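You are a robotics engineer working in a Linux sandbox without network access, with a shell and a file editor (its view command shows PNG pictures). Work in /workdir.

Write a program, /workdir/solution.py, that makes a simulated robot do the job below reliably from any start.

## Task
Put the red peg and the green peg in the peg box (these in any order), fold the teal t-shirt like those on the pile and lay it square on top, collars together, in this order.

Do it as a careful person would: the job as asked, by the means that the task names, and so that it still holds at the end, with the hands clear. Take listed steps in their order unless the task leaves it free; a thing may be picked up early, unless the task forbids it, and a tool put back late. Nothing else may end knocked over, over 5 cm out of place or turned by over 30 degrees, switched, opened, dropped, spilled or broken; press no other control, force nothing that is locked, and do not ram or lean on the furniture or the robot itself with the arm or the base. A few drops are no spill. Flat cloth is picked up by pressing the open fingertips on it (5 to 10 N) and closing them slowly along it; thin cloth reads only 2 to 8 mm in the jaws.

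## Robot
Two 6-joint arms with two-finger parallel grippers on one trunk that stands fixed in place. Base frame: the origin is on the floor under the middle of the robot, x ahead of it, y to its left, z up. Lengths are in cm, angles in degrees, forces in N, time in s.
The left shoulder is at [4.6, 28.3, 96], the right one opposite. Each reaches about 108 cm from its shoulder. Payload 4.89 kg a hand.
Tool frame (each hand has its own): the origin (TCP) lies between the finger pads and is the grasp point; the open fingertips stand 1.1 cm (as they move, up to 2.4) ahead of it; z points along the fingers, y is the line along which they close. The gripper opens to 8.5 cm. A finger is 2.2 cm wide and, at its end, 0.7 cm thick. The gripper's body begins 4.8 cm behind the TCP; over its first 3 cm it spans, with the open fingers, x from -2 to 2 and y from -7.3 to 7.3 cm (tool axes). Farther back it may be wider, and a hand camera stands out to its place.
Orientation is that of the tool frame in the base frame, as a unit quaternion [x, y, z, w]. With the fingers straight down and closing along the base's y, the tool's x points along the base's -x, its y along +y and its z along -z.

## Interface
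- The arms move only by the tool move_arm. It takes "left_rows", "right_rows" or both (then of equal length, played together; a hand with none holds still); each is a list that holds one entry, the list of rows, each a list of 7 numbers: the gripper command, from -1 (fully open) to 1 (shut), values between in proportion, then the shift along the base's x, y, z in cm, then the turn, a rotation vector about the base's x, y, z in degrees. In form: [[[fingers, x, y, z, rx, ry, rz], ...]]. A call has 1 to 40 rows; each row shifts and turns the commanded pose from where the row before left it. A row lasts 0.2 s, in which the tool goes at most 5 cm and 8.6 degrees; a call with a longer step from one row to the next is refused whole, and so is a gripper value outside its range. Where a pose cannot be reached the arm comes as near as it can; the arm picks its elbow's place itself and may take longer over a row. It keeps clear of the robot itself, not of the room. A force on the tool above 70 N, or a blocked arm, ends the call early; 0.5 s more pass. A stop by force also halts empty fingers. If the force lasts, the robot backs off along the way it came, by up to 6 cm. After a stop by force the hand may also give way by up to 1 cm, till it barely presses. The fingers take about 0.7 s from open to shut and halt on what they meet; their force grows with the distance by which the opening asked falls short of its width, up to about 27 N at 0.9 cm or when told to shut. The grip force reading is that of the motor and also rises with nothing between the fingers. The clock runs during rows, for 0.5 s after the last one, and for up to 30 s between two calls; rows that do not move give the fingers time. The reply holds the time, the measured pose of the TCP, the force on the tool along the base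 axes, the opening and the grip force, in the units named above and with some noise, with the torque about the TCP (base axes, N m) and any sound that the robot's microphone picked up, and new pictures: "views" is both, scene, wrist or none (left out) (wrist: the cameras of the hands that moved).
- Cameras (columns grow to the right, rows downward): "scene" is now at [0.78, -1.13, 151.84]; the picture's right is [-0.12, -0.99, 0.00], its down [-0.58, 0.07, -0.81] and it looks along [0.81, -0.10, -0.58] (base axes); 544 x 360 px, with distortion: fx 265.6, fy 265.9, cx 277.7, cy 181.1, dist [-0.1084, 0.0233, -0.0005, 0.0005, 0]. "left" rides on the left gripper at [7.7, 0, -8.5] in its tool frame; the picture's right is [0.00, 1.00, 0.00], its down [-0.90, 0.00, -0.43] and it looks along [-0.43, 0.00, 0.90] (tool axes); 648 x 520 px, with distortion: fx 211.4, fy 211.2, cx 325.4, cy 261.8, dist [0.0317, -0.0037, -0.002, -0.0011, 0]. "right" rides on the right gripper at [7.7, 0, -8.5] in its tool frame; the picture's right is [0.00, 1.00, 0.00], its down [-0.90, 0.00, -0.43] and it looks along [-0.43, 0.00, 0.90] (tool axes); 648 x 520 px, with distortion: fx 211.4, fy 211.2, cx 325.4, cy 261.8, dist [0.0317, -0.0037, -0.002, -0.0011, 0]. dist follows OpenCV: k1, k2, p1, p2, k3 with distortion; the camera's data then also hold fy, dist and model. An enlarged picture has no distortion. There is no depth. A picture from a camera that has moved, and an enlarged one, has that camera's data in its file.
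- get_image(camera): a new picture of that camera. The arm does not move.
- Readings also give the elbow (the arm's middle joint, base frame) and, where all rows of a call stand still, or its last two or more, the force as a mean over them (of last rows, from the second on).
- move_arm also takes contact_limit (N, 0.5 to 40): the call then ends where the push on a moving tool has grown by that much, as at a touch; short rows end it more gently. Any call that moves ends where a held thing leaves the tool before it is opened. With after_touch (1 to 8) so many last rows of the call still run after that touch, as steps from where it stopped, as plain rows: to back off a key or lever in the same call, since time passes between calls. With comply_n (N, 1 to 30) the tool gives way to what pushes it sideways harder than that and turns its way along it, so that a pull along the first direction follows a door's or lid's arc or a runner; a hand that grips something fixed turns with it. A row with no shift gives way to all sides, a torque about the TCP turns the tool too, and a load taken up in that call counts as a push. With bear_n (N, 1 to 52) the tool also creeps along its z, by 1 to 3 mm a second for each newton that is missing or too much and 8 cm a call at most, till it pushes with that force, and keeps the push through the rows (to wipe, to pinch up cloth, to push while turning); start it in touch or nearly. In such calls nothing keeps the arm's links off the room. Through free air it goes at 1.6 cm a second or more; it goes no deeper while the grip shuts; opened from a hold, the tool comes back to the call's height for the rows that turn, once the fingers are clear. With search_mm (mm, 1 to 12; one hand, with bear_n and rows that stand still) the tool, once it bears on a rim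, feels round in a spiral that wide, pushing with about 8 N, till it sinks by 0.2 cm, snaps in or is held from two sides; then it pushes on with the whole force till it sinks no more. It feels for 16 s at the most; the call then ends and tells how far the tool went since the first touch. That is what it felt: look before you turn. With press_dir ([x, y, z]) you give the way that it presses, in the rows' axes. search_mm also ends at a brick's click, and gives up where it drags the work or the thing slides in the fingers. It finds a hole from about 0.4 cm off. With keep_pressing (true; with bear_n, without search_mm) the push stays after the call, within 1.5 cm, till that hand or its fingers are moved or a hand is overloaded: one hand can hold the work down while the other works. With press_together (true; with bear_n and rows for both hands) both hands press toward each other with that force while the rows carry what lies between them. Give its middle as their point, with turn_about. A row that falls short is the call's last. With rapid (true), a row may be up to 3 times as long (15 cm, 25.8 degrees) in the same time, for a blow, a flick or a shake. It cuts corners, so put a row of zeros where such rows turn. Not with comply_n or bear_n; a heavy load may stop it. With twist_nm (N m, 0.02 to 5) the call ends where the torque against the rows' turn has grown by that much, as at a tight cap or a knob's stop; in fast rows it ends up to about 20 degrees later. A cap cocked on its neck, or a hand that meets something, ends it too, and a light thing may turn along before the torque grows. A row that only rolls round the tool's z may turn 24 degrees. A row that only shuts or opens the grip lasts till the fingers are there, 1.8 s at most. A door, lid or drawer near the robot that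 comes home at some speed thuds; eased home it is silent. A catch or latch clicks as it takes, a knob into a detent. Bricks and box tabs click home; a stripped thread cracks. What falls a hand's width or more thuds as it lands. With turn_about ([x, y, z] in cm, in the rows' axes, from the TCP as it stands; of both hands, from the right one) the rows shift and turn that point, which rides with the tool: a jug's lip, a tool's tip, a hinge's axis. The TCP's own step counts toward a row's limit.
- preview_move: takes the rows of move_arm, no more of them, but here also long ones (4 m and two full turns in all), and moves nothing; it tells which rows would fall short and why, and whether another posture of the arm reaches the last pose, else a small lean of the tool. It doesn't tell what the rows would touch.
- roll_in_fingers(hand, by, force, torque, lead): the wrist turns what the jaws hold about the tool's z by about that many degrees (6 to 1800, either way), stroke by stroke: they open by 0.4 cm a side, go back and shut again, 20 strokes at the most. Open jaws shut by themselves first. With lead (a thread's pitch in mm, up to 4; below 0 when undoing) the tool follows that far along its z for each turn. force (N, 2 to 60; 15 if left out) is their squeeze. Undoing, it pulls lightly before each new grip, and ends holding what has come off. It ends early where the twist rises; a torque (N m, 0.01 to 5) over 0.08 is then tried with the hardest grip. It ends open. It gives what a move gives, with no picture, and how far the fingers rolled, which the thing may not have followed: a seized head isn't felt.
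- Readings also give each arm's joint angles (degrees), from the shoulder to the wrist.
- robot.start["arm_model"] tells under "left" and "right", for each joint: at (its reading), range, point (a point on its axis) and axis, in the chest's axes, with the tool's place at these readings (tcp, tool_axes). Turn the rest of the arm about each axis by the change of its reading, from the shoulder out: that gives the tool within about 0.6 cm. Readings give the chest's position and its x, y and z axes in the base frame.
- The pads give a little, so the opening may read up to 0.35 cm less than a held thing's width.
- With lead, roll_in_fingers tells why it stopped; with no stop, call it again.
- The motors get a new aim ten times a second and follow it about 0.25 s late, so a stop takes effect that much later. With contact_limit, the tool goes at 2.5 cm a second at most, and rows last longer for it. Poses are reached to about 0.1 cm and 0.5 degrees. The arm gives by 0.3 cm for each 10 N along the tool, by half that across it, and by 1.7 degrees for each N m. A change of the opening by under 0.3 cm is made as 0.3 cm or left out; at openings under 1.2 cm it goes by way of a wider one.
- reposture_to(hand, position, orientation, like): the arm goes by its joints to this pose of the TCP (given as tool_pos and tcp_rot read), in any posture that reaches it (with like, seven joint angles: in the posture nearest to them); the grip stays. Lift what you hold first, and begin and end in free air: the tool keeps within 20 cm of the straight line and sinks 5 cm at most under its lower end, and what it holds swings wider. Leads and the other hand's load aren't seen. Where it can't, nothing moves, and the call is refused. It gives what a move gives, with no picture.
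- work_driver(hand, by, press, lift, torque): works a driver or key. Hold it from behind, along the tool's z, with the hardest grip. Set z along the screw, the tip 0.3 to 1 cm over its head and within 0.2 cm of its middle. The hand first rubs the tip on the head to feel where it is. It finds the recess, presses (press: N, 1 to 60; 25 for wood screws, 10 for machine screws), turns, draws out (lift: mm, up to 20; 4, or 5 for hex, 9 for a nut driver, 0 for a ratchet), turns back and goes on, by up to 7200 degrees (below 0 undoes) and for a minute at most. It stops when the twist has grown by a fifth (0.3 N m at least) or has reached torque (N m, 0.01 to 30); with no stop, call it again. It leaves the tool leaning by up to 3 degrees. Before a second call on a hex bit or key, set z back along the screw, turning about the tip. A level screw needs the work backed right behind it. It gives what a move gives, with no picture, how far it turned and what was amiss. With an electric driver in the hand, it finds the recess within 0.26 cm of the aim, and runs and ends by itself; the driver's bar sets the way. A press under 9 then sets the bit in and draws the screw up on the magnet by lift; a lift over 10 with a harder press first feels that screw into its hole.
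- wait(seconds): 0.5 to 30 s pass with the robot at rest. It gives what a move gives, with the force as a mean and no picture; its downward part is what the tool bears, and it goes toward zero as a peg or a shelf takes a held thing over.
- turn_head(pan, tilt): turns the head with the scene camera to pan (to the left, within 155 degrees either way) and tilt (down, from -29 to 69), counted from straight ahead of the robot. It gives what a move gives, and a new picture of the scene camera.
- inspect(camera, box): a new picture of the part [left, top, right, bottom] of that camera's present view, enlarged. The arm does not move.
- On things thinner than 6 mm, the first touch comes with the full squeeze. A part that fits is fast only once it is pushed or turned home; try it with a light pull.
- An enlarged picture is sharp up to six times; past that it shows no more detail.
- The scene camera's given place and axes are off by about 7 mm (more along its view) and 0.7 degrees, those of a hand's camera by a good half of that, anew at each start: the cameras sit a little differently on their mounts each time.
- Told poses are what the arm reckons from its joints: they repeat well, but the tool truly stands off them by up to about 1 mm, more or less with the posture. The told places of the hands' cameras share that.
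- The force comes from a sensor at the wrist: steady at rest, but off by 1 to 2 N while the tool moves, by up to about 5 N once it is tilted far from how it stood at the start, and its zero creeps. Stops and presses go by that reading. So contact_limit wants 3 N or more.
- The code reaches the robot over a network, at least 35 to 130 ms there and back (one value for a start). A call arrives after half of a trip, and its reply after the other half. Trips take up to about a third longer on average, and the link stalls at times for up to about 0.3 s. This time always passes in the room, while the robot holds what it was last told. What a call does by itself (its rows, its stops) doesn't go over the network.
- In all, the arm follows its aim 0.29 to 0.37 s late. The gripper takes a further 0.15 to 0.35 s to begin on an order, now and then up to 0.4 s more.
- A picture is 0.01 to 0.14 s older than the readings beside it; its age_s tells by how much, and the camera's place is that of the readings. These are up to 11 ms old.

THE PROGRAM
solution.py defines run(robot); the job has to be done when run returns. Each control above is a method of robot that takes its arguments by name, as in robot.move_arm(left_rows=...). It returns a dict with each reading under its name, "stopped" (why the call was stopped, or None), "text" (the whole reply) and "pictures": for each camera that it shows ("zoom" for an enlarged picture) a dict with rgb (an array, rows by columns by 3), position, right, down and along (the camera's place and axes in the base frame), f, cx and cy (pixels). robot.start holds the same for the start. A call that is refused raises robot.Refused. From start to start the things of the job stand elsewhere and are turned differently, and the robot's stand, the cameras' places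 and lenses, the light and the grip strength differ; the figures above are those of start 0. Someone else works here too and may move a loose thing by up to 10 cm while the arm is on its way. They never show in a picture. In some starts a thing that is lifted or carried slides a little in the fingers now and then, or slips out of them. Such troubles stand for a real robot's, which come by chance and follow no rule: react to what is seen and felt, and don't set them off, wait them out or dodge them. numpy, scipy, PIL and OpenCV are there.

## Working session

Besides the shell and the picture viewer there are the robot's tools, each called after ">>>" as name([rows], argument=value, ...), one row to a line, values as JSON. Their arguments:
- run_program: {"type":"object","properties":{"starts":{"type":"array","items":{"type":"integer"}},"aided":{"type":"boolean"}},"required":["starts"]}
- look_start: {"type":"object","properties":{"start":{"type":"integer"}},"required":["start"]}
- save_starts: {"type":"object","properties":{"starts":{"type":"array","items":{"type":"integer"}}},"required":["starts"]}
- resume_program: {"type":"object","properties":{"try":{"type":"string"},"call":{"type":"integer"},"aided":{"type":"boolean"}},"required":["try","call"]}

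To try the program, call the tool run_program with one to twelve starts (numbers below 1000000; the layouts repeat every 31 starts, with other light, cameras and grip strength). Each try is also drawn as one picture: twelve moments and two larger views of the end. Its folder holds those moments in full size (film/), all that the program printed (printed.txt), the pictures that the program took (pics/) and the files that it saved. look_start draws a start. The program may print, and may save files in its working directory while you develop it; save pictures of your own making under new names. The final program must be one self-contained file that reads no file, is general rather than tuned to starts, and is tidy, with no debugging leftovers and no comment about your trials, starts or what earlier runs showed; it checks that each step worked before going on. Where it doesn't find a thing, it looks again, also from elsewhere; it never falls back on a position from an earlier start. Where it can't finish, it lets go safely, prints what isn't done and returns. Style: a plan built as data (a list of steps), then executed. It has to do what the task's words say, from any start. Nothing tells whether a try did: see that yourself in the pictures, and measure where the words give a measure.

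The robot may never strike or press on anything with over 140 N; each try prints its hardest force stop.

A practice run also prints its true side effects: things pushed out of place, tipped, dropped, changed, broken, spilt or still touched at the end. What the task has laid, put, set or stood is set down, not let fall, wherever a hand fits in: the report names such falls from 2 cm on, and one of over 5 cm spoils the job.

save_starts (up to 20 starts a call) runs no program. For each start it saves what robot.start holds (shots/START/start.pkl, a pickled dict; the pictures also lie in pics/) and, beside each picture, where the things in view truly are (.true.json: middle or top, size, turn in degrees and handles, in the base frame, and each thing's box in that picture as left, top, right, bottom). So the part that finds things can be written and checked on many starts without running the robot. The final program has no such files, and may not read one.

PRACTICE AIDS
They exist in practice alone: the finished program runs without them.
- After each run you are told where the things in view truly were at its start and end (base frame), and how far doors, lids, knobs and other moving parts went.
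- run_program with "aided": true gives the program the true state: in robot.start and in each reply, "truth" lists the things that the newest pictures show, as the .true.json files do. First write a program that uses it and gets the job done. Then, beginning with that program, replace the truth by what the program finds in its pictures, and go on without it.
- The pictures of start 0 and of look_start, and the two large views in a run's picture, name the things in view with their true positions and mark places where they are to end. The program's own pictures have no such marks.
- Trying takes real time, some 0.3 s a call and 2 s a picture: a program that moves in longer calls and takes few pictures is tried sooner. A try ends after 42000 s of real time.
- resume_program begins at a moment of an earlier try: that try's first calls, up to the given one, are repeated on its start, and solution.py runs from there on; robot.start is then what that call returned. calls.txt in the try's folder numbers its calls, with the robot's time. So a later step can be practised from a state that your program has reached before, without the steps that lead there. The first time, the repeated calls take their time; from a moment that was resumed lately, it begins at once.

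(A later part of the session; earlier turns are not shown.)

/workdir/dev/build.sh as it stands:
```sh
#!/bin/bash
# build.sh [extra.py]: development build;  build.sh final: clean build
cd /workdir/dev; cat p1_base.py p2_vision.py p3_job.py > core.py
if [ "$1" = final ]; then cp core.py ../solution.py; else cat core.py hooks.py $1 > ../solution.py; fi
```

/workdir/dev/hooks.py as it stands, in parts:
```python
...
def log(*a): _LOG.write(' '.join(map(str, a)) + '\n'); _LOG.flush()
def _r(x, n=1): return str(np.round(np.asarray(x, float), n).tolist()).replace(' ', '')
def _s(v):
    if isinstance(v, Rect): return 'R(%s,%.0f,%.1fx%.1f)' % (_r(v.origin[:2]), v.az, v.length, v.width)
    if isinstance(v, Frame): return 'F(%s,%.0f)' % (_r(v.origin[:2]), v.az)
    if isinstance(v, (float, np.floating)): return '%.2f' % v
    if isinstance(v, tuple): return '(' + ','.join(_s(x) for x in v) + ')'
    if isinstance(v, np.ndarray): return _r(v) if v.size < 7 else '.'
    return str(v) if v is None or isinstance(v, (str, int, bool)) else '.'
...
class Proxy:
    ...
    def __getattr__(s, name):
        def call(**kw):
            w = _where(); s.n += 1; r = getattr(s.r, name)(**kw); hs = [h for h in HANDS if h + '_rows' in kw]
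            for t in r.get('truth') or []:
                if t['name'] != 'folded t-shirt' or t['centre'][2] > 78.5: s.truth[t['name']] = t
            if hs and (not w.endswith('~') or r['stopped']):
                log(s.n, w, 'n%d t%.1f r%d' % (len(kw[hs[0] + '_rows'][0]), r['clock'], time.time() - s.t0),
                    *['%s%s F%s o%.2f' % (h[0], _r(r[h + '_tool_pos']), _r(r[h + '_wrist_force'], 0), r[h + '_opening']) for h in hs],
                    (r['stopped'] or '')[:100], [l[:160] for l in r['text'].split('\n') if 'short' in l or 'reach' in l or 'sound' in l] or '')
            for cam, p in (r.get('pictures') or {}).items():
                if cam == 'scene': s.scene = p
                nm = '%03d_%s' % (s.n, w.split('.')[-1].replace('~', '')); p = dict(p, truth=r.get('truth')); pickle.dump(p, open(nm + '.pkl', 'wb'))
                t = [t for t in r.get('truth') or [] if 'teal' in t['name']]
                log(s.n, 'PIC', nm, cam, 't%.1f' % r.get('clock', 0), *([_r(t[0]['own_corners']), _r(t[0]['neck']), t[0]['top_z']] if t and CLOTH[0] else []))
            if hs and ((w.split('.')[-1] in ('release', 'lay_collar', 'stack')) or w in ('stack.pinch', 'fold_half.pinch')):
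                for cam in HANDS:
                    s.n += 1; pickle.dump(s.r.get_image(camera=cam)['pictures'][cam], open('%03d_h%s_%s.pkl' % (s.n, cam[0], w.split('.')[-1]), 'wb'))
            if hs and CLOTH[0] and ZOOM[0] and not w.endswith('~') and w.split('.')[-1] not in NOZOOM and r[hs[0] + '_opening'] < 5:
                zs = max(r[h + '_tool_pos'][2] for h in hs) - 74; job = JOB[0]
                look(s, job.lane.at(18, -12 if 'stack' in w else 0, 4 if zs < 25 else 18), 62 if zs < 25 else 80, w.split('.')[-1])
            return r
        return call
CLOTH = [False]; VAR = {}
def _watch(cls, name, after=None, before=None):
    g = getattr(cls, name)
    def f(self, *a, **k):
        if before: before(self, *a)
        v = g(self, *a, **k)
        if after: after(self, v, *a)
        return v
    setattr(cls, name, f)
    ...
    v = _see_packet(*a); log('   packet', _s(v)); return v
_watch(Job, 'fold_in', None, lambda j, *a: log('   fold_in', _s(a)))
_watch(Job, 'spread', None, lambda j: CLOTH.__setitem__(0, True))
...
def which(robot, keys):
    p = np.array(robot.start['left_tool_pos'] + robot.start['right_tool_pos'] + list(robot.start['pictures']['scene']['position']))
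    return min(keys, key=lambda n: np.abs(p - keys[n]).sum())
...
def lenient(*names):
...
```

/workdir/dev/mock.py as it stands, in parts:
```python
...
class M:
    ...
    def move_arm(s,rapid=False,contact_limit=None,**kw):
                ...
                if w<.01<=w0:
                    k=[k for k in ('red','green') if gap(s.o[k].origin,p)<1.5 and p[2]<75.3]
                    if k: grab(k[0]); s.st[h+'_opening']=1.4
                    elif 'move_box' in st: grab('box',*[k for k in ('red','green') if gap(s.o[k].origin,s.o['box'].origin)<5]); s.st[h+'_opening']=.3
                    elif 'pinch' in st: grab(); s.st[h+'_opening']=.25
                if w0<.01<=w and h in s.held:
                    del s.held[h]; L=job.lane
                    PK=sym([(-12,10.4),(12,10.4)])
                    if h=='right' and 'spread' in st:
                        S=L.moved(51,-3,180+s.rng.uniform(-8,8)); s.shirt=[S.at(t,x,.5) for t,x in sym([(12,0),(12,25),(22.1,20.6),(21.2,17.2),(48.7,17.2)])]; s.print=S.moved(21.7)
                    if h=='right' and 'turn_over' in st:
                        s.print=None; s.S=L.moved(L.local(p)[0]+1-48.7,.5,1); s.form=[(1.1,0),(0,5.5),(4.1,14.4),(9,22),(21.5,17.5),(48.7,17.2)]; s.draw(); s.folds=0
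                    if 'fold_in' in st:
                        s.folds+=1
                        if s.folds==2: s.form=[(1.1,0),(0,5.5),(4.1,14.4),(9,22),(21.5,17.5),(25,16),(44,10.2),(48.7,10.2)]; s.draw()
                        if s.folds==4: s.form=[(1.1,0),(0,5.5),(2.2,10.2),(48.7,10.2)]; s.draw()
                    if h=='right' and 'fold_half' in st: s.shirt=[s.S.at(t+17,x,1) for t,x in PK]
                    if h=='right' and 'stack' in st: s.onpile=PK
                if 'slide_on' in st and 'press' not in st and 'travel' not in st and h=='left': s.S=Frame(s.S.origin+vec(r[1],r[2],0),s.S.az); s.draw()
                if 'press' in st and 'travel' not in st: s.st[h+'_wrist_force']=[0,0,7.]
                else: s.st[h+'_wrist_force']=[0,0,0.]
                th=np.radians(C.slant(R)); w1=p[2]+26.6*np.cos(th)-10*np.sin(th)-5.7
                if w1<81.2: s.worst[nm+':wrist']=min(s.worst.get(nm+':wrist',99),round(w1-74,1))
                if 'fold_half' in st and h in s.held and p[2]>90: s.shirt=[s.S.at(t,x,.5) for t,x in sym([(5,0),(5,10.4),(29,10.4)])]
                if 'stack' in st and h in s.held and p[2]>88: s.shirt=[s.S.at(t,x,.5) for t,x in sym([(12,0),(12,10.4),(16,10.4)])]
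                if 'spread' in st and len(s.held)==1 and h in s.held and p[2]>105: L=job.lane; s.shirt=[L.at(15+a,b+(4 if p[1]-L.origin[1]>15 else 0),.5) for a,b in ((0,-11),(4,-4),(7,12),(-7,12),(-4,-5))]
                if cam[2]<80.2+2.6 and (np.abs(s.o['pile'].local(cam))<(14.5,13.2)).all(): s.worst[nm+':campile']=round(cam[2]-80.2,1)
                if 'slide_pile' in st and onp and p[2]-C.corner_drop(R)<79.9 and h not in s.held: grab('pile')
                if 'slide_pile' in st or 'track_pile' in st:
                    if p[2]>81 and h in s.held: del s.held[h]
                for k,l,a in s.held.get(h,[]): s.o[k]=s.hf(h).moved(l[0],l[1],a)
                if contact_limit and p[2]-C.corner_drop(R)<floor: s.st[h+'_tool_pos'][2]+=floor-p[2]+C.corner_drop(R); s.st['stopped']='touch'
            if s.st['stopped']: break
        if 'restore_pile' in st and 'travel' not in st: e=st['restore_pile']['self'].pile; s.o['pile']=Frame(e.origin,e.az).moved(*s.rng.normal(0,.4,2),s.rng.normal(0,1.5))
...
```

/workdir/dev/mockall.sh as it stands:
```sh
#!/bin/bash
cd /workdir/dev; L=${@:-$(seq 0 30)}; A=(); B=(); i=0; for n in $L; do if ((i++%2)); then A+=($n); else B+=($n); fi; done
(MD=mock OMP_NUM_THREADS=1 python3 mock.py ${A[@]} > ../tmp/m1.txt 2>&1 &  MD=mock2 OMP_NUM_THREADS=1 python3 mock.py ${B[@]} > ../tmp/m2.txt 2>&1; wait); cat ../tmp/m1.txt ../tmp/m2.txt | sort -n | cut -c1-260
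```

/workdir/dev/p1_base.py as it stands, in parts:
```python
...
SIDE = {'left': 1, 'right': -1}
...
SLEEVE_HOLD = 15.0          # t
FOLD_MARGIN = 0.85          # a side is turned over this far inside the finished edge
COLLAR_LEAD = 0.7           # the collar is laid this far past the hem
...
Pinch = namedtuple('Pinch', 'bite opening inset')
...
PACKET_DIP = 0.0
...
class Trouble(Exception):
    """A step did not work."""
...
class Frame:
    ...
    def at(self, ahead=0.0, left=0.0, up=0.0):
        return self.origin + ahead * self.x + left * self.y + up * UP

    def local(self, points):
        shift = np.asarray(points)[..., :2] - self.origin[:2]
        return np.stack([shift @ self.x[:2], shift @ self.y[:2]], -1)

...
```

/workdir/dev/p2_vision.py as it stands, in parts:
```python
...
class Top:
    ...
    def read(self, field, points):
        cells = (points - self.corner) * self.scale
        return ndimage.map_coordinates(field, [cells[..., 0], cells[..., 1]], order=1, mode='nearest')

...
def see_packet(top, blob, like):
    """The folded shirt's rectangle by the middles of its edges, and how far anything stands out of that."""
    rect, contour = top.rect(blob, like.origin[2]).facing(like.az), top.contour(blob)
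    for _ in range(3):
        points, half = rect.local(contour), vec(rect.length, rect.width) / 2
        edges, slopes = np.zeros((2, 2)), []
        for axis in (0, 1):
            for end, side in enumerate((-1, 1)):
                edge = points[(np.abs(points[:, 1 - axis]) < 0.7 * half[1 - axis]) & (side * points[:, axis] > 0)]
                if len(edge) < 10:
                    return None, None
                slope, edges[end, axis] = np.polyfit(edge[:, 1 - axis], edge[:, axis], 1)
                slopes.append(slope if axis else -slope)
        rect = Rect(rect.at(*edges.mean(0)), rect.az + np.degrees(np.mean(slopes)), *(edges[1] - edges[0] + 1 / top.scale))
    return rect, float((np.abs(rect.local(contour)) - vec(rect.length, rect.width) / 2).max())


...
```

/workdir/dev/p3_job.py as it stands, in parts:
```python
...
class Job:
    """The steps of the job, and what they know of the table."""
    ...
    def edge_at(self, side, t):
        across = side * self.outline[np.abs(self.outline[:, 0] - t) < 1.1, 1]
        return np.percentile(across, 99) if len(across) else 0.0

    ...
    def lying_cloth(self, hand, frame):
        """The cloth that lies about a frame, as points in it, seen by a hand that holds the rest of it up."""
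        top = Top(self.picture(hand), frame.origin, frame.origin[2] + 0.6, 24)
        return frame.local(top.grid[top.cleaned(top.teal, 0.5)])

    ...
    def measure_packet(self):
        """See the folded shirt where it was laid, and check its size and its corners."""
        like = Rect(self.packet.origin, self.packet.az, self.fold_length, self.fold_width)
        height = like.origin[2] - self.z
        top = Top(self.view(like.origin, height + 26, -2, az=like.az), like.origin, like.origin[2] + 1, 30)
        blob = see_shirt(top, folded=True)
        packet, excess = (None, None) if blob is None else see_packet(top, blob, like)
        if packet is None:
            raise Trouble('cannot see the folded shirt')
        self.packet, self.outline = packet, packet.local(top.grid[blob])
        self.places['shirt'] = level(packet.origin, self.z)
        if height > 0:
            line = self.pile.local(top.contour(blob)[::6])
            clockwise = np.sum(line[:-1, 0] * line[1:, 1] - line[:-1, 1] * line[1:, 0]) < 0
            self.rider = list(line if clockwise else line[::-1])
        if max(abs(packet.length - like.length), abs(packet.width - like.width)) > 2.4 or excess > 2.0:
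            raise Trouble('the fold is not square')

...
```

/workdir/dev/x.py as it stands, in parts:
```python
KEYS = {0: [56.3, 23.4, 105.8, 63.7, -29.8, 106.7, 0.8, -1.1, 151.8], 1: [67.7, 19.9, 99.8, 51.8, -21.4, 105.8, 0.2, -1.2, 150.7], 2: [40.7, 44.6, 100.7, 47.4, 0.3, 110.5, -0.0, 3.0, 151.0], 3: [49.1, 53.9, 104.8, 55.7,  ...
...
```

```bash
cd /workdir/dev; python3 - <<'E'
def sub(s,a,b):
    assert s.count(a)==1,a
    return s.replace(a,b)
s=open('p2_vision.py').read()
s=sub(s,'*(edges[1] - edges[0] + 1 / top.scale))\n    return rect, float((np','*(edges[1] - edges[0]))\n    return rect, float((np')
open('p2_vision.py','w').write(s)
s=open('p3_job.py').read()
s=sub(s,'like.origin, like.origin[2] + 1, 30)','like.origin, like.origin[2] + 1.3, 30)')
open('p3_job.py','w').write(s)
s=open('p1_base.py').read()
s=sub(s,'FOLD_MARGIN = 0.85 ','FOLD_MARGIN = 1.0  ')
open('p1_base.py','w').write(s)
s=open('hooks.py').read()
s=sub(s,"if hs and ((w.split('.')[-1] in ('release', 'lay_collar', 'stack')) or w in ('stack.pinch', 'fold_half.pinch')):","if hs and w in HANDPICS:")
s=sub(s,"CLOTH = [False]; VAR = {}","CLOTH = [False]; VAR = {}; HANDPICS = []")
s=sub(s,"_watch(Job, 'fold_in', None, lambda j, *a: log('   fold_in', _s(a)))","""_watch(Job, 'fold_in', None, lambda j, *a: log('   fold_in', _s(a), 'edge', _s(j.edge_at(*a[:2]))))
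_watch(Job, 'fit_strip', lambda j, v, *a: log('   widths', [(t, round(float(j.edge_at(1, t)), 1), round(float(j.edge_at(-1, t)), 1)) for t in (5, 12, 19, 25, 32, 44)]))
_watch(Job, 'layer_left', lambda j, v, *a: log('   layer_left', v))
_watch(Job, 'take_loose_end', None, lambda j: log('   loose_end', j.loose_end))
_see_mount = see_mount
def see_mount(*a):
    v = _see_mount(*a); log('   mount', _s(v)); return v""")
s=sub(s,"[_r(t[0]['own_corners']), _r(t[0]['neck']), t[0]['top_z']] if t and CLOTH[0]","[_r(t[0]['own_corners']), _r(t[0]['neck']), t[0]['top_z'], _r(t[0]['corners']) if 'packet' in nm else ''] if t and CLOTH[0]")
open('hooks.py','w').write(s)
E
cat > v1.py <<'E'
def setup(robot):
    global SLEEVE_HOLD
    n = which(robot, KEYS); lenient('fold_sleeves', 'measure_packet', 'check_stack')
    SLEEVE_HOLD = 17.5 if n in (0, 5, 16) else 15.0
    V = [(3.8, 5.2, 0), (3.8, 5.2, 5), (3.0, 4.4, 0), (4.5, 6.0, 0), (3.0, 4.4, 5)]; k0 = [0, 2, 5, 9, 13, 16, n].index(n); log('start', n, SLEEVE_HOLD)
    stack, left, spread, count = Job.stack, Job.layer_left, Job.spread, Counter()
    def new_left(self, *a):
        real = left(self, *a); self.lying_cloth('right', self.packet) if real else 0
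        return real or count['stack'] < 3
    def new_stack(self):
        global PACKET_PINCH, PACKET_DIP
        count['stack'] += 1; b, o, PACKET_DIP = V[(k0 + count['stack'] - 1) % 5] if count['stack'] < 4 else V[0]
        if count['stack'] < 5: self.misses = 0
        PACKET_PINCH = Pinch(b, o, 2.8); log('   VARIANT', b, o, PACKET_DIP); stack(self)
        count['after'] = 1; raise Trouble('forced restart')
    def new_spread(self):
        count['spread'] += 1; count['again'] += count['after']
        if count['again'] > 2 or count['spread'] > 4: raise SystemError('enough')
        spread(self)
        if count['after']: raise SystemError('spread again worked')
    new_stack.__name__ = 'stack'; new_spread.__name__ = 'spread'
    Job.stack, Job.layer_left, Job.spread = new_stack, new_left, new_spread
E
cat k.py v1.py > x.py; ./build.sh x.py; ./mockall.sh 0 2 5 9 13 16; tail -5 ../tmp/mock/log.txt; grep -v 'PIC\|ZOOM' ../tmp/mock/log.txt | sed -n '/STEP lay the shirt/,$p' | cut -c1-150 | head -70
```

```text
0 t458 c198 F([67.5,3.7],-0) 36.70 (2 lay the shirt on the pile: the hands missed a layer|(ignored) measure_packet the fold is not square|lay the shirt on the pile: the {'release:wrist': 6.9} [12.5, 39.5]
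2 t429 c186 F([57.7,15.0],0) 41.20 (2 lay the shirt on the pile: the hands missed a layer|(ignored) measure_packet the fold is not square|lay the shirt on the pile: the {} [0.0, 13.2]
5 t454 c198 F([62.5,-0.3],0) 43.20 (2 lay the shirt on the pile: the hands missed a layer|(ignored) measure_packet the fold is not square|lay the shirt on the pile: the {'release:cam': 3.9, 'release:wrist': 6.3} [5.0, 31.9]
9 t433 c186 F([67.5,4.2],0) 36.70 (24 lay the shirt on the pile: the hands missed a layer|(ignored) measure_packet the fold is not square|lay the shirt on the pile: the {} [0.0, 23.7]
13 t447 c190 F([62.6,-5.0],0) 41.20 (2 lay the shirt on the pile: the hands missed a layer|(ignored) measure_packet the fold is not square|lay the shirt on the pile: the {} [29.6, 43.1]
16 t427 c186 F([57.6,9.2],0) 44.20 (24 lay the shirt on the pile: the hands missed a layer|(ignored) measure_packet the fold is not square|lay the shirt on the pile: the {} [0.0, 14.6]
  File "/workdir/solution.py", line 1572, in new_spread
    if count['again'] > 2 or count['spread'] > 4: raise SystemError('enough')
                                                  ^^^^^^^^^^^^^^^^^^^^^^^^^^^
SystemError: enough

STEP lay the shirt on the pile call 142
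   VARIANT 3.8 5.2 0
   mount None
   packet (R([75.5,10.0],1,23.8x20.6),0.13)
146 pinch.press n4 t228.5 r13 l[86.0,18.1,76.2] F[0.0,0.0,7.0] o5.20 r[86.3,2.3,76.2] F[0.0,0.0,7.0] o5.20  
147 stack.pinch n7 t230.6 r13 l[86.0,18.2,78.1] F[0.0,0.0,0.0] o0.25 r[86.3,2.2,78.1] F[0.0,0.0,0.0] o0.25  
148 new_stack.stack n6 t232.5 r13 l[80.4,18.4,83.8] F[0.0,0.0,0.0] o0.25 r[80.7,1.8,83.8] F[0.0,0.0,0.0] o0.25  
   layer_left True
152 new_stack.stack n5 t234.8 r13 l[84.1,18.5,78.5] F[0.0,0.0,0.0] o0.25 r[84.4,1.8,78.5] F[0.0,0.0,0.0] o0.25  
154 stack.release n5 t236.7 r13 l[86.6,18.3,77.9] F[0.0,0.0,0.0] o7.00 r[86.9,2.1,77.9] F[0.0,0.0,0.0] o7.00  
155 stack.release n3 t238.0 r13 l[90.6,18.4,77.5] F[0.0,0.0,0.0] o7.00 r[90.8,2.1,77.5] F[0.0,0.0,0.0] o7.00  
PRINT lay the shirt on the pile: the hands missed a layer
STEP lay the shirt on the pile call 155
   VARIANT 3.8 5.2 5
   mount None
   packet (R([67.8,-13.6],1,27.6x12.0),0.14)
PRINT (ignored) measure_packet the fold is not square
159 pinch.press n4 t245.3 r14 l[80.1,-6.6,76.2] F[0.0,0.0,7.0] o5.20 r[80.2,-20.6,76.2] F[0.0,0.0,7.0] o5.20  
160 stack.pinch n7 t247.4 r14 l[80.1,-6.5,78.1] F[0.0,0.0,0.0] o0.25 r[80.2,-20.7,78.1] F[0.0,0.0,0.0] o0.25  
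161 new_stack.stack n6 t249.3 r14 l[74.3,-6.3,83.8] F[0.0,0.0,0.0] o0.25 r[74.4,-21.0,83.8] F[0.0,0.0,0.0] o0.25  
   layer_left True
165 new_stack.stack n5 t251.6 r14 l[78.0,-6.2,78.5] F[0.0,0.0,0.0] o0.25 r[78.1,-21.0,78.5] F[0.0,0.0,0.0] o0.25  
167 stack.release n5 t253.5 r14 l[80.5,-6.4,77.9] F[0.0,0.0,0.0] o7.00 r[80.6,-20.8,77.9] F[0.0,0.0,0.0] o7.00  
168 stack.release n3 t254.8 r14 l[84.5,-6.4,77.5] F[0.0,0.0,0.0] o7.00 r[84.6,-20.7,77.5] F[0.0,0.0,0.0] o7.00  
PRINT lay the shirt on the pile: the hands missed a layer
STEP lay the shirt on the pile call 168
   VARIANT 3.0 4.4 0
   mount None
   packet (R([68.7,-15.3],0,29.0x25.0),0.00)
PRINT (ignored) measure_packet the fold is not square
172 pinch.press n4 t262.5 r15 l[82.4,-7.3,76.3] F[0.0,0.0,7.0] o4.40 r[82.4,-23.3,76.3] F[0.0,0.0,7.0] o4.40  
173 stack.pinch n7 t264.6 r15 l[82.4,-7.2,78.1] F[0.0,0.0,0.0] o0.25 r[82.4,-23.3,78.1] F[0.0,0.0,0.0] o0.25  
174 new_stack.stack n6 t266.5 r15 l[77.2,-6.9,83.8] F[0.0,0.0,0.0] o0.25 r[77.2,-23.6,83.8] F[0.0,0.0,0.0] o0.25  
   layer_left True
178 new_stack.stack n5 t268.8 r15 l[80.9,-6.9,78.5] F[0.0,0.0,0.0] o0.25 r[80.9,-23.6,78.5] F[0.0,0.0,0.0] o0.25  
180 stack.release n5 t270.7 r16 l[83.4,-7.1,77.9] F[0.0,0.0,0.0] o7.00 r[83.4,-23.4,77.9] F[0.0,0.0,0.0] o7.00  
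181 stack.release n3 t272.0 r16 l[87.4,-7.1,77.5] F[0.0,0.0,0.0] o7.00 r[87.4,-23.4,77.5] F[0.0,0.0,0.0] o7.00  
PRINT lay the shirt on the pile: the hands missed a layer
STEP lay the shirt on the pile call 181
   VARIANT 3.8 5.2 0
   mount None
   packet (R([68.6,-14.9],0,29.0x25.0),0.05)
PRINT (ignored) measure_packet the fold is not square
185 pinch.press n4 t279.7 r16 l[81.9,-6.9,76.2] F[0.0,0.0,7.0] o5.20 r[81.9,-22.9,76.2] F[0.0,0.0,7.0] o5.20  
186 stack.pinch n7 t281.8 r16 l[81.9,-6.8,78.1] F[0.0,0.0,0.0] o0.25 r[81.9,-23.0,78.1] F[0.0,0.0,0.0] o0.25  
187 new_stack.stack n6 t283.7 r16 l[76.3,-6.5,83.8] F[0.0,0.0,0.0] o0.25 r[76.3,-23.3,83.8] F[0.0,0.0,0.0] o0.25  
   layer_left True
191 new_stack.stack n5 t286.0 r16 l[80.0,-6.5,78.5] F[0.0,0.0,0.0] o0.25 r[80.0,-23.3,78.5] F[0.0,0.0,0.0] o0.25  
193 stack.release n5 t287.9 r16 l[82.5,-6.7,77.9] F[0.0,0.0,0.0] o7.00 r[82.5,-23.1,77.9] F[0.0,0.0,0.0] o7.00  
194 stack.release n3 t289.2 r16 l[86.5,-6.7,77.5] F[0.0,0.0,0.0] o7.00 r[86.5,-23.1,77.5] F[0.0,0.0,0.0] o7.00  
PRINT lay the shirt on the pile: the hands missed a layer
STEP lay the shirt on the pile call 194
   VARIANT 3.8 5.2 0
   mount None
   packet (R([68.6,-15.0],0,28.8x25.0),0.00)
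PRINT (ignored) measure_packet the fold is not square
198 pinch.press n4 t296.9 r17 l[81.4,-7.1,76.1] F[0.0,0.0,7.0] o5.90 r[81.4,-23.0,76.1] F[0.0,0.0,7.0] o5.90  
199 stack.pinch n7 t299.0 r17 l[81.4,-7.0,78.1] F[0.0,0.0,0.0] o0.25 r[81.4,-23.1,78.1] F[0.0,0.0,0.0] o0.25  
200 new_stack.stack n6 t300.9 r17 l[75.5,-6.7,83.8] F[0.0,0.0,0.0] o0.25 r[75.5,-23.4,83.8] F[0.0,0.0,0.0] o0.25  
   layer_left True
204 new_stack.stack n5 t303.2 r17 l[79.2,-6.7,78.5] F[0.0,0.0,0.0] o0.25 r[79.2,-23.4,78.5] F[0.0,0.0,0.0] o0.25  
206 stack.release n5 t305.1 r17 l[81.7,-6.9,77.9] F[0.0,0.0,0.0] o7.00 r[81.7,-23.2,77.9] F[0.0,0.0,0.0] o7.00  
207 stack.release n3 t306.4 r17 l[85.7,-6.9,77.5] F[0.0,0.0,0.0] o7.00 r[85.7,-23.2,77.5] F[0.0,0.0,0.0] o7.00  
PRINT lay the shirt on the pile: the hands missed a layer
STEP lay the shirt on the pile call 207
   VARIANT 3.8 5.2 0
   mount None
   packet (R([68.6,-14.9],0,28.8x25.0),0.05)
PRINT (ignored) measure_packet the fold is not square
211 pinch.press n4 t314.1 r17 l[81.0,-7.0,75.9] F[0.0,0.0,7.0] o6.60 r[81.1,-22.8,75.9] F[0.0,0.0,7.0] o6.60  
```

```bash
cd /workdir/dev; cat > v2.py <<'E'
def setup(robot):
    stack, spread, count = Job.stack, Job.spread, Counter()
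    def new_stack(self):
        stack(self); count['after'] = 1; raise Trouble('forced restart')
    def new_spread(self):
        spread(self)
        if count['after']: raise SystemError('spread again worked')
    new_stack.__name__ = 'stack'; new_spread.__name__ = 'spread'
    Job.stack, Job.spread = new_stack, new_spread
E
python3 - <<'E'
s=open('mock.py').read()
s=s.replace("                    if h=='right' and 'stack' in st: s.onpile=PK\n","                    if h=='right' and 'stack' in st: s.onpile=PK\n                    if 'clear_pile' in st: s.onpile=None; s.shirt=[L.at(24+a,6+b,.5) for a,b in ((0,14.6),(6,8),(11.4,3.4),(7,-6),(.6,-13.4),(-6,-8),(-12.4,-3.4),(-7,7))]\n")
s=s.replace("s.shirt=[L.at(15+a,b+(4 if p[1]-L.origin[1]>15 else 0),.5) for a,b in","s.shirt=[L.at(15+a,C.SIDE[h]*(b+(4 if C.SIDE[h]*L.local(p)[1]>15 else 0)),.5) for a,b in")
s=s.replace("if h=='right' and 'spread' in st:","if h=='right' and 'lay_stretched' in st:")
s=s.replace("if 'spread' in st and len(s.held)==1","if 'trail' in st and len(s.held)==1")
open('mock.py','w').write(s)
E
./build.sh v2.py; ./mockall.sh 0 2 3 4 5 9 10 11 13 16 18 20;  grep -v 'PIC\|ZOOM\|mount' ../tmp/mock/log.txt | sed -n '/forced restart/,$p' | cut -c1-150 | head -40
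```

```text
0 t991 c394 F([67.5,3.7],-0) 36.70 (2 lay the shirt on the pile: the hands missed a layer|lay the shirt on the pile: the fold is not square|lay the shirt on the pile: t {} [0.0, 39.5]
2 t925 c375 F([57.7,15.0],0) 41.20 (2 lay the shirt on the pile: the hands missed a layer|lay the shirt on the pile: the fold is not square|lay the shirt on the pile: t {} [0.0, 13.2]
3 t936 c375 F([62.6,11.1],0) 38.20 (2 lay the shirt on the pile: the hands missed a layer|lay the shirt on the pile: the fold is not square|lay the shirt on the pile: t {} [0.0, 14.8]
4 t867 c354 F([57.7,-5.5],-0) 45.70 ( lay the shirt on the pile: the hands missed a layer|lay the shirt on the pile: the fold is not square|lay the shirt on the pile: t {} [0.0, 17.9]
5 t974 c394 F([62.5,-0.3],0) 43.20 (2 lay the shirt on the pile: the hands missed a layer|lay the shirt on the pile: the fold is not square|lay the shirt on the pile: t {} [0.0, 31.9]
9 t939 c375 F([67.5,4.2],0) 36.70 (24 lay the shirt on the pile: the hands missed a layer|lay the shirt on the pile: the fold is not square|lay the shirt on the pile: t {} [0.0, 23.7]
10 t935 c375 F([62.5,0.3],-0) 43.20 (2 lay the shirt on the pile: the hands missed a layer|lay the shirt on the pile: the fold is not square|lay the shirt on the pile: t {} [0.0, 22.2]
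11 t972 c386 F([62.6,-4.0],0) 41.70 (2 lay the shirt on the pile: the hands missed a layer|lay the shirt on the pile: the fold is not square|lay the shirt on the pile: t {} [0.0, 42.0]
13 t973 c386 F([62.6,-5.0],0) 41.20 (2 lay the shirt on the pile: the hands missed a layer|lay the shirt on the pile: the fold is not square|lay the shirt on the pile: t {} [0.0, 43.2]
16 t926 c375 F([57.6,9.2],0) 44.20 (24 lay the shirt on the pile: the hands missed a layer|lay the shirt on the pile: the fold is not square|lay the shirt on the pile: t {} [0.0, 14.6]
18 t921 c370 F([62.6,0.5],0) 43.20 (24 lay the shirt on the pile: the hands missed a layer|lay the shirt on the pile: the fold is not square|lay the shirt on the pile: t {} [0.0, 23.5]
20 t915 c370 F([57.6,7.4],-0) 45.20 (2 lay the shirt on the pile: the hands missed a layer|lay the shirt on the pile: the fold is not square|lay the shirt on the pile: t {} [0.0, 20.5]
```

```bash
cd /workdir/dev; sed -i "s/if 'stack' in st and h in s.held and p\[2\]>88: s.shirt=\[s.S.at(t,x,.5) for t,x in sym(\[(12,0),(12,10.4),(16,10.4)\])\]/if 'stack' in st and h in s.held and p[2]>82: s.shirt=[s.S.at(t,x,.5) for t,x in sym([(10,0),(10,10.4),(14,10.4)])]/" mock.py; ./mockall.sh 0 2 3 4 5 9 10 11 13 16 18 20;  grep -v 'PIC\|ZOOM\|mount' ../tmp/mock/log.txt | sed -n '/forced restart/,$p' | cut -c1-150 | head -40
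```

```text
0 t991 c394 F([67.5,3.7],-0) 36.70 (2 lay the shirt on the pile: the hands missed a layer|lay the shirt on the pile: the fold is not square|lay the shirt on the pile: t {} [0.0, 39.5]
2 t925 c375 F([57.7,15.0],0) 41.20 (2 lay the shirt on the pile: the hands missed a layer|lay the shirt on the pile: the fold is not square|lay the shirt on the pile: t {} [0.0, 13.2]
3 t936 c375 F([62.6,11.1],0) 38.20 (2 lay the shirt on the pile: the hands missed a layer|lay the shirt on the pile: the fold is not square|lay the shirt on the pile: t {} [0.0, 14.8]
4 t867 c354 F([57.7,-5.5],-0) 45.70 ( lay the shirt on the pile: the hands missed a layer|lay the shirt on the pile: the fold is not square|lay the shirt on the pile: t {} [0.0, 17.9]
5 t974 c394 F([62.5,-0.3],0) 43.20 (2 lay the shirt on the pile: the hands missed a layer|lay the shirt on the pile: the fold is not square|lay the shirt on the pile: t {} [0.0, 31.9]
9 t939 c375 F([67.5,4.2],0) 36.70 (24 lay the shirt on the pile: the hands missed a layer|lay the shirt on the pile: the fold is not square|lay the shirt on the pile: t {} [0.0, 23.7]
10 t935 c375 F([62.5,0.3],-0) 43.20 (2 lay the shirt on the pile: the hands missed a layer|lay the shirt on the pile: the fold is not square|lay the shirt on the pile: t {} [0.0, 22.2]
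11 t972 c386 F([62.6,-4.0],0) 41.70 (2 lay the shirt on the pile: the hands missed a layer|lay the shirt on the pile: the fold is not square|lay the shirt on the pile: t {} [0.0, 42.0]
13 t973 c386 F([62.6,-5.0],0) 41.20 (2 lay the shirt on the pile: the hands missed a layer|lay the shirt on the pile: the fold is not square|lay the shirt on the pile: t {} [0.0, 43.2]
16 t926 c375 F([57.6,9.2],0) 44.20 (24 lay the shirt on the pile: the hands missed a layer|lay the shirt on the pile: the fold is not square|lay the shirt on the pile: t {} [0.0, 14.6]
18 t921 c370 F([62.6,0.5],0) 43.20 (24 lay the shirt on the pile: the hands missed a layer|lay the shirt on the pile: the fold is not square|lay the shirt on the pile: t {} [0.0, 23.5]
20 t915 c370 F([57.6,7.4],-0) 45.20 (2 lay the shirt on the pile: the hands missed a layer|lay the shirt on the pile: the fold is not square|lay the shirt on the pile: t {} [0.0, 20.5]
```

```bash
cd /workdir/dev; sed -i "s/if 'stack' in st and h in s.held and p\[2\]>82:/if 'stack' in st and h in s.held and p[2]>80:/" mock.py; ./mockall.sh 0 2 3 5 9 11;  grep -v 'PIC\|ZOOM\|mount' ../tmp/mock/log.txt | sed -n '/forced restart/,$p' | cut -c1-150 | head -40
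```

```text
0 t373 c152 F([67.5,3.7],-0) 36.70 (2 lay the shirt on the pile: forced restart|CRASH SystemError('spread again worked')| {} [12.5, 1.1]
2 t342 c140 F([57.7,15.0],0) 41.20 (2 lay the shirt on the pile: forced restart|CRASH SystemError('spread again worked')| {} [0.0, 10.5]
3 t345 c140 F([62.6,11.1],0) 38.20 (2 lay the shirt on the pile: forced restart|CRASH SystemError('spread again worked')| {} [0.0, 13.5]
5 t367 c152 F([62.5,-0.3],0) 43.20 (2 lay the shirt on the pile: forced restart|CRASH SystemError('spread again worked')| {} [5.0, 0.9]
9 t346 c140 F([67.5,4.2],0) 36.70 (24 lay the shirt on the pile: forced restart|CRASH SystemError('spread again worked')| {} [0.0, 10.5]
11 t361 c144 F([62.6,-4.0],0) 41.70 (2 lay the shirt on the pile: forced restart|CRASH SystemError('spread again worked')| {} [28.0, 1.0]
PRINT lay the shirt on the pile: forced restart
STEP spread the shirt call 167
171 clear_pile.touch n31 t274.7 r16 r[69.0,-30.2,82.4] F[0.0,0.0,0.0] o4.00 touch 
   touch 80.20
173 pinch.press n4 t277.3 r16 r[69.0,-30.2,82.3] F[0.0,0.0,7.0] o4.00  
174 clear_pile.pinch n7 t279.4 r16 r[69.0,-30.2,84.1] F[0.0,0.0,0.0] o0.25  
175 spread.clear_pile n17 t283.5 r16 r[81.7,1.4,124.2] F[0.0,0.0,0.0] o0.25  
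177 clear_pile.let_go n1 t284.6 r16 r[85.5,1.4,124.0] F[0.0,0.0,0.0] o0.25  
179 clear_pile.let_go n10 t287.5 r16 r[86.5,1.9,79.4] F[0.0,0.0,0.0] o0.25  
181 clear_pile.let_go n4 t289.2 r16 r[86.6,2.0,78.9] F[0.0,0.0,0.0] o5.50  
   fit (F([69.3,-28.2],-0),0.28)
   track R([69.3,-28.2],-0,23.5x21.8) 
185 slide_pile.touch n13 t296.3 r16 r[69.3,-28.2,81.5] F[0.0,0.0,0.0] o8.00 touch 
   touch 80.20
186 clear_pile.slide_pile n30 t303.0 r16 r[83.2,-68.8,80.8] F[0.0,0.0,0.0] o8.00  
   fit (F([83.4,-68.8],5),0.31)
   track R([83.4,-68.8],5,23.5x21.8) 
   loose_end ('right', -45)
192 pinch.press n4 t310.4 r17 r[88.1,-8.5,76.3] F[0.0,0.0,7.0] o3.20  
193 take_corner.pinch n7 t312.5 r17 r[88.1,-8.5,77.9] F[0.0,0.0,0.0] o0.25  
194 take_loose_end.trail n29 t319.0 r17 r[77.6,-26.0,111.4] F[0.0,0.0,0.0] o0.25  
199 pinch.press n4 t324.7 r17 l[77.5,1.5,76.3] F[0.0,0.0,7.0] o3.20  
200 take_corner.pinch n7 t326.8 r17 l[77.5,1.5,77.9] F[0.0,0.0,0.0] o0.25  
201 spread.take_loose_end n14 t330.3 r17 l[77.3,4.1,118.4] F[0.0,0.0,0.0] o0.25 r[77.6,-18.0,97.6] F[0.0,0.0,0.0] o7.00  
204 spread.trail n25 t338.1 r17 l[77.6,18.0,111.4] F[0.0,0.0,0.0] o0.25  
209 pinch.press n4 t343.8 r18 r[77.5,-9.6,76.3] F[0.0,0.0,7.0] o3.20  
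210 take_corner.pinch n7 t345.9 r18 r[77.5,-9.6,77.9] F[0.0,0.0,0.0] o0.25  
211 spread.lay_stretched n19 t350.4 r18 l[64.6,21.0,113.4] F[0.0,0.0,0.0] o0.25 r[64.6,-29.0,113.4] F[0.0,0.0,0.0] o0.25  
213 spread.lay_stretched n20 t355.3 r18 l[101.0,19.1,77.8] F[0.0,0.0,0.0] o0.25 r[101.0,-24.1,78.3] F[0.0,0.0,0.0] o0.25  
215 spread.lay_stretched n3 t356.8 r18 r[101.1,-24.1,78.0] F[0.0,0.0,0.0] o4.50  
   fit (F([65.1,-2.3],174),0.11)
219 new_spread.spread n4 t361.4 r18 l[101.1,19.1,77.3] F[0.0,0.0,0.0] o5.50  
Traceback (most recent call last):
  File "/workdir/solution.py", line 1536, in _main
    try: _run(robot)
         ~~~~^^^^^^^
  File "/workdir/solution.py", line 1424, in run
    step.action(job, *step.arguments)
    ~~~~~~~~~~~^^^^^^^^^^^^^^^^^^^^^^
  File "/workdir/solution.py", line 1532, in f
```

```bash
cd /workdir/dev; ls; wc -l p1_base.py p2_vision.py p3_job.py v1.py k.py hooks.py; cat build.sh; cat k.py; cat v1.py
```

```text
base0.py
build.sh
cal.py
cal2.py
cam.py
chain.py
col.py
core.py
e1.py
e2.py
e3.py
e4.py
e5.py
e6.py
fs.txt
hooks.py
k.py
keys.py
lay.py
lg.py
lib.py
mock.py
mock0.py
mockall.sh
o1.txt
o2.txt
old
old15
opt.py
p1_base.py
p2_vision.py
p3_job.py
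sh2.py
sheet.py
t_pk.py
t_reach.py
t_vis.py
tab.py
tv.py
tv2.py
v1.py
v2.py
x.py
  318 p1_base.py
  242 p2_vision.py
  880 p3_job.py
   22 v1.py
    1 k.py
  113 hooks.py
 1576 total
#!/bin/bash
# build.sh [extra.py]: development build;  build.sh final: clean build
cd /workdir/dev; cat p1_base.py p2_vision.py p3_job.py > core.py
if [ "$1" = final ]; then cp core.py ../solution.py; else cat core.py hooks.py $1 > ../solution.py; fi
KEYS = {0: [56.3, 23.4, 105.8, 63.7, -29.8, 106.7, 0.8, -1.1, 151.8], 1: [67.7, 19.9, 99.8, 51.8, -21.4, 105.8, 0.2, -1.2, 150.7], 2: [40.7, 44.6, 100.7, 47.4, 0.3, 110.5, -0.0, 3.0, 151.0], 3: [49.1, 53.9, 104.8, 55.7, -6.3, 109.3, 0.2, 2.3, 151.0], 4: [63.2, 22.7, 104.2, 65.7, -25.2, 102.5, 0.3, -0.3, 150.7], 5: [62.2, 18.6, 102.3, 64.6, -25.2, 100.9, 0.4, 0.3, 150.8], 6: [65.3, 31.5, 107.0, 51.0, -23.2, 106.2, 0.6, -0.0, 151.1], 7: [60.2, 23.1, 101.9, 67.3, -32.5, 99.8, 0.4, 0.4, 150.8], 8: [62.7, 50.5, 100.7, 60.6, -12.3, 100.7, 0.0, 2.2, 150.7], 9: [48.1, 39.6, 108.8, 55.8, -5.8, 101.0, -0.1, 2.6, 150.6], 10: [53.3, 42.5, 102.8, 55.8, -5.1, 103.8, 0.2, 1.3, 150.7], 11: [54.6, 12.6, 104.8, 52.7, -43.1, 105.9, 0.2, -1.6, 150.8], 12: [48.3, 36.7, 108.8, 55.9, -2.1, 103.2, -0.2, 3.0, 150.7], 13: [63.5, 7.9, 100.8, 50.7, -44.2, 109.2, 0.2, -2.1, 150.9], 14: [60.8, 24.6, 105.1, 64.6, -38.6, 102.9, 0.5, -1.3, 151.3], 15: [53.2, 17.8, 108.0, 63.4, -36.8, 104.1, 0.4, -0.4, 150.9], 16: [62.5, 46.7, 101.1, 55.9, -4.8, 101.5, 0.0, 2.3, 150.7], 17: [44.4, 40.7, 104.3, 54.9, -11.3, 108.0, -0.5, 3.2, 150.2], 18: [60.0, 36.5, 108.6, 63.6, -23.7, 107.3, 0.9, -1.7, 152.4], 19: [54.4, 13.5, 104.7, 50.2, -39.1, 101.6, 0.4, -1.8, 151.2], 20: [64.7, 42.0, 102.8, 54.4, -13.3, 110.2, 0.0, 2.0, 150.5], 21: [60.2, 50.2, 103.4, 55.1, -10.2, 99.9, -0.4, 2.6, 150.2], 22: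 [55.1, 10.2, 101.7, 47.7, -49.6, 105.6, 0.1, -2.2, 150.8], 23: [58.7, 26.2, 107.7, 52.9, -18.4, 104.0, 0.4, 0.5, 150.8], 24: [42.6, 41.8, 105.0, 56.0, -2.9, 102.2, -0.1, 2.7, 150.8], 25: [51.0, 48.4, 104.8, 47.2, 4.6, 108.7, -0.5, 3.5, 150.6], 26: [51.9, 32.8, 106.0, 63.2, -19.1, 109.8, 0.1, 1.9, 150.6], 27: [57.1, 44.5, 102.4, 55.7, -6.1, 103.9, -0.0, 2.3, 150.6], 28: [63.6, 13.9, 105.7, 64.9, -45.4, 108.8, 0.5, -2.3, 151.8], 29: [44.1, 42.2, 106.2, 56.0, -0.7, 109.6, -0.8, 4.2, 150.6], 30: [55.9, 49.4, 107.3, 55.9, -3.8, 109.0, -0.3, 2.8, 150.5]}
def setup(robot):
    global SLEEVE_HOLD
    n = which(robot, KEYS); lenient('fold_sleeves', 'measure_packet', 'check_stack')
    SLEEVE_HOLD = 17.5 if n in (0, 5, 16) else 15.0
    V = [(3.8, 5.2, 0), (3.8, 5.2, 5), (3.0, 4.4, 0), (4.5, 6.0, 0), (3.0, 4.4, 5)]; k0 = [0, 2, 5, 9, 13, 16, n].index(n); log('start', n, SLEEVE_HOLD)
    stack, left, spread, count = Job.stack, Job.layer_left, Job.spread, Counter()
    def new_left(self, *a):
        real = left(self, *a); self.lying_cloth('right', self.packet) if real else 0
        return real or count['stack'] < 3
    def new_stack(self):
        global PACKET_PINCH, PACKET_DIP
        count['stack'] += 1; b, o, PACKET_DIP = V[(k0 + count['stack'] - 1) % 5] if count['stack'] < 4 else V[0]
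        if count['stack'] < 5: self.misses = 0
        PACKET_PINCH = Pinch(b, o, 2.8); log('   VARIANT', b, o, PACKET_DIP); stack(self)
        count['after'] = 1; raise Trouble('forced restart')
    def new_spread(self):
        count['spread'] += 1; count['again'] += count['after']
        if count['again'] > 2 or count['spread'] > 4: raise SystemError('enough')
        spread(self)
        if count['after']: raise SystemError('spread again worked')
    new_stack.__name__ = 'stack'; new_spread.__name__ = 'spread'
    Job.stack, Job.layer_left, Job.spread = new_stack, new_left, new_spread
```

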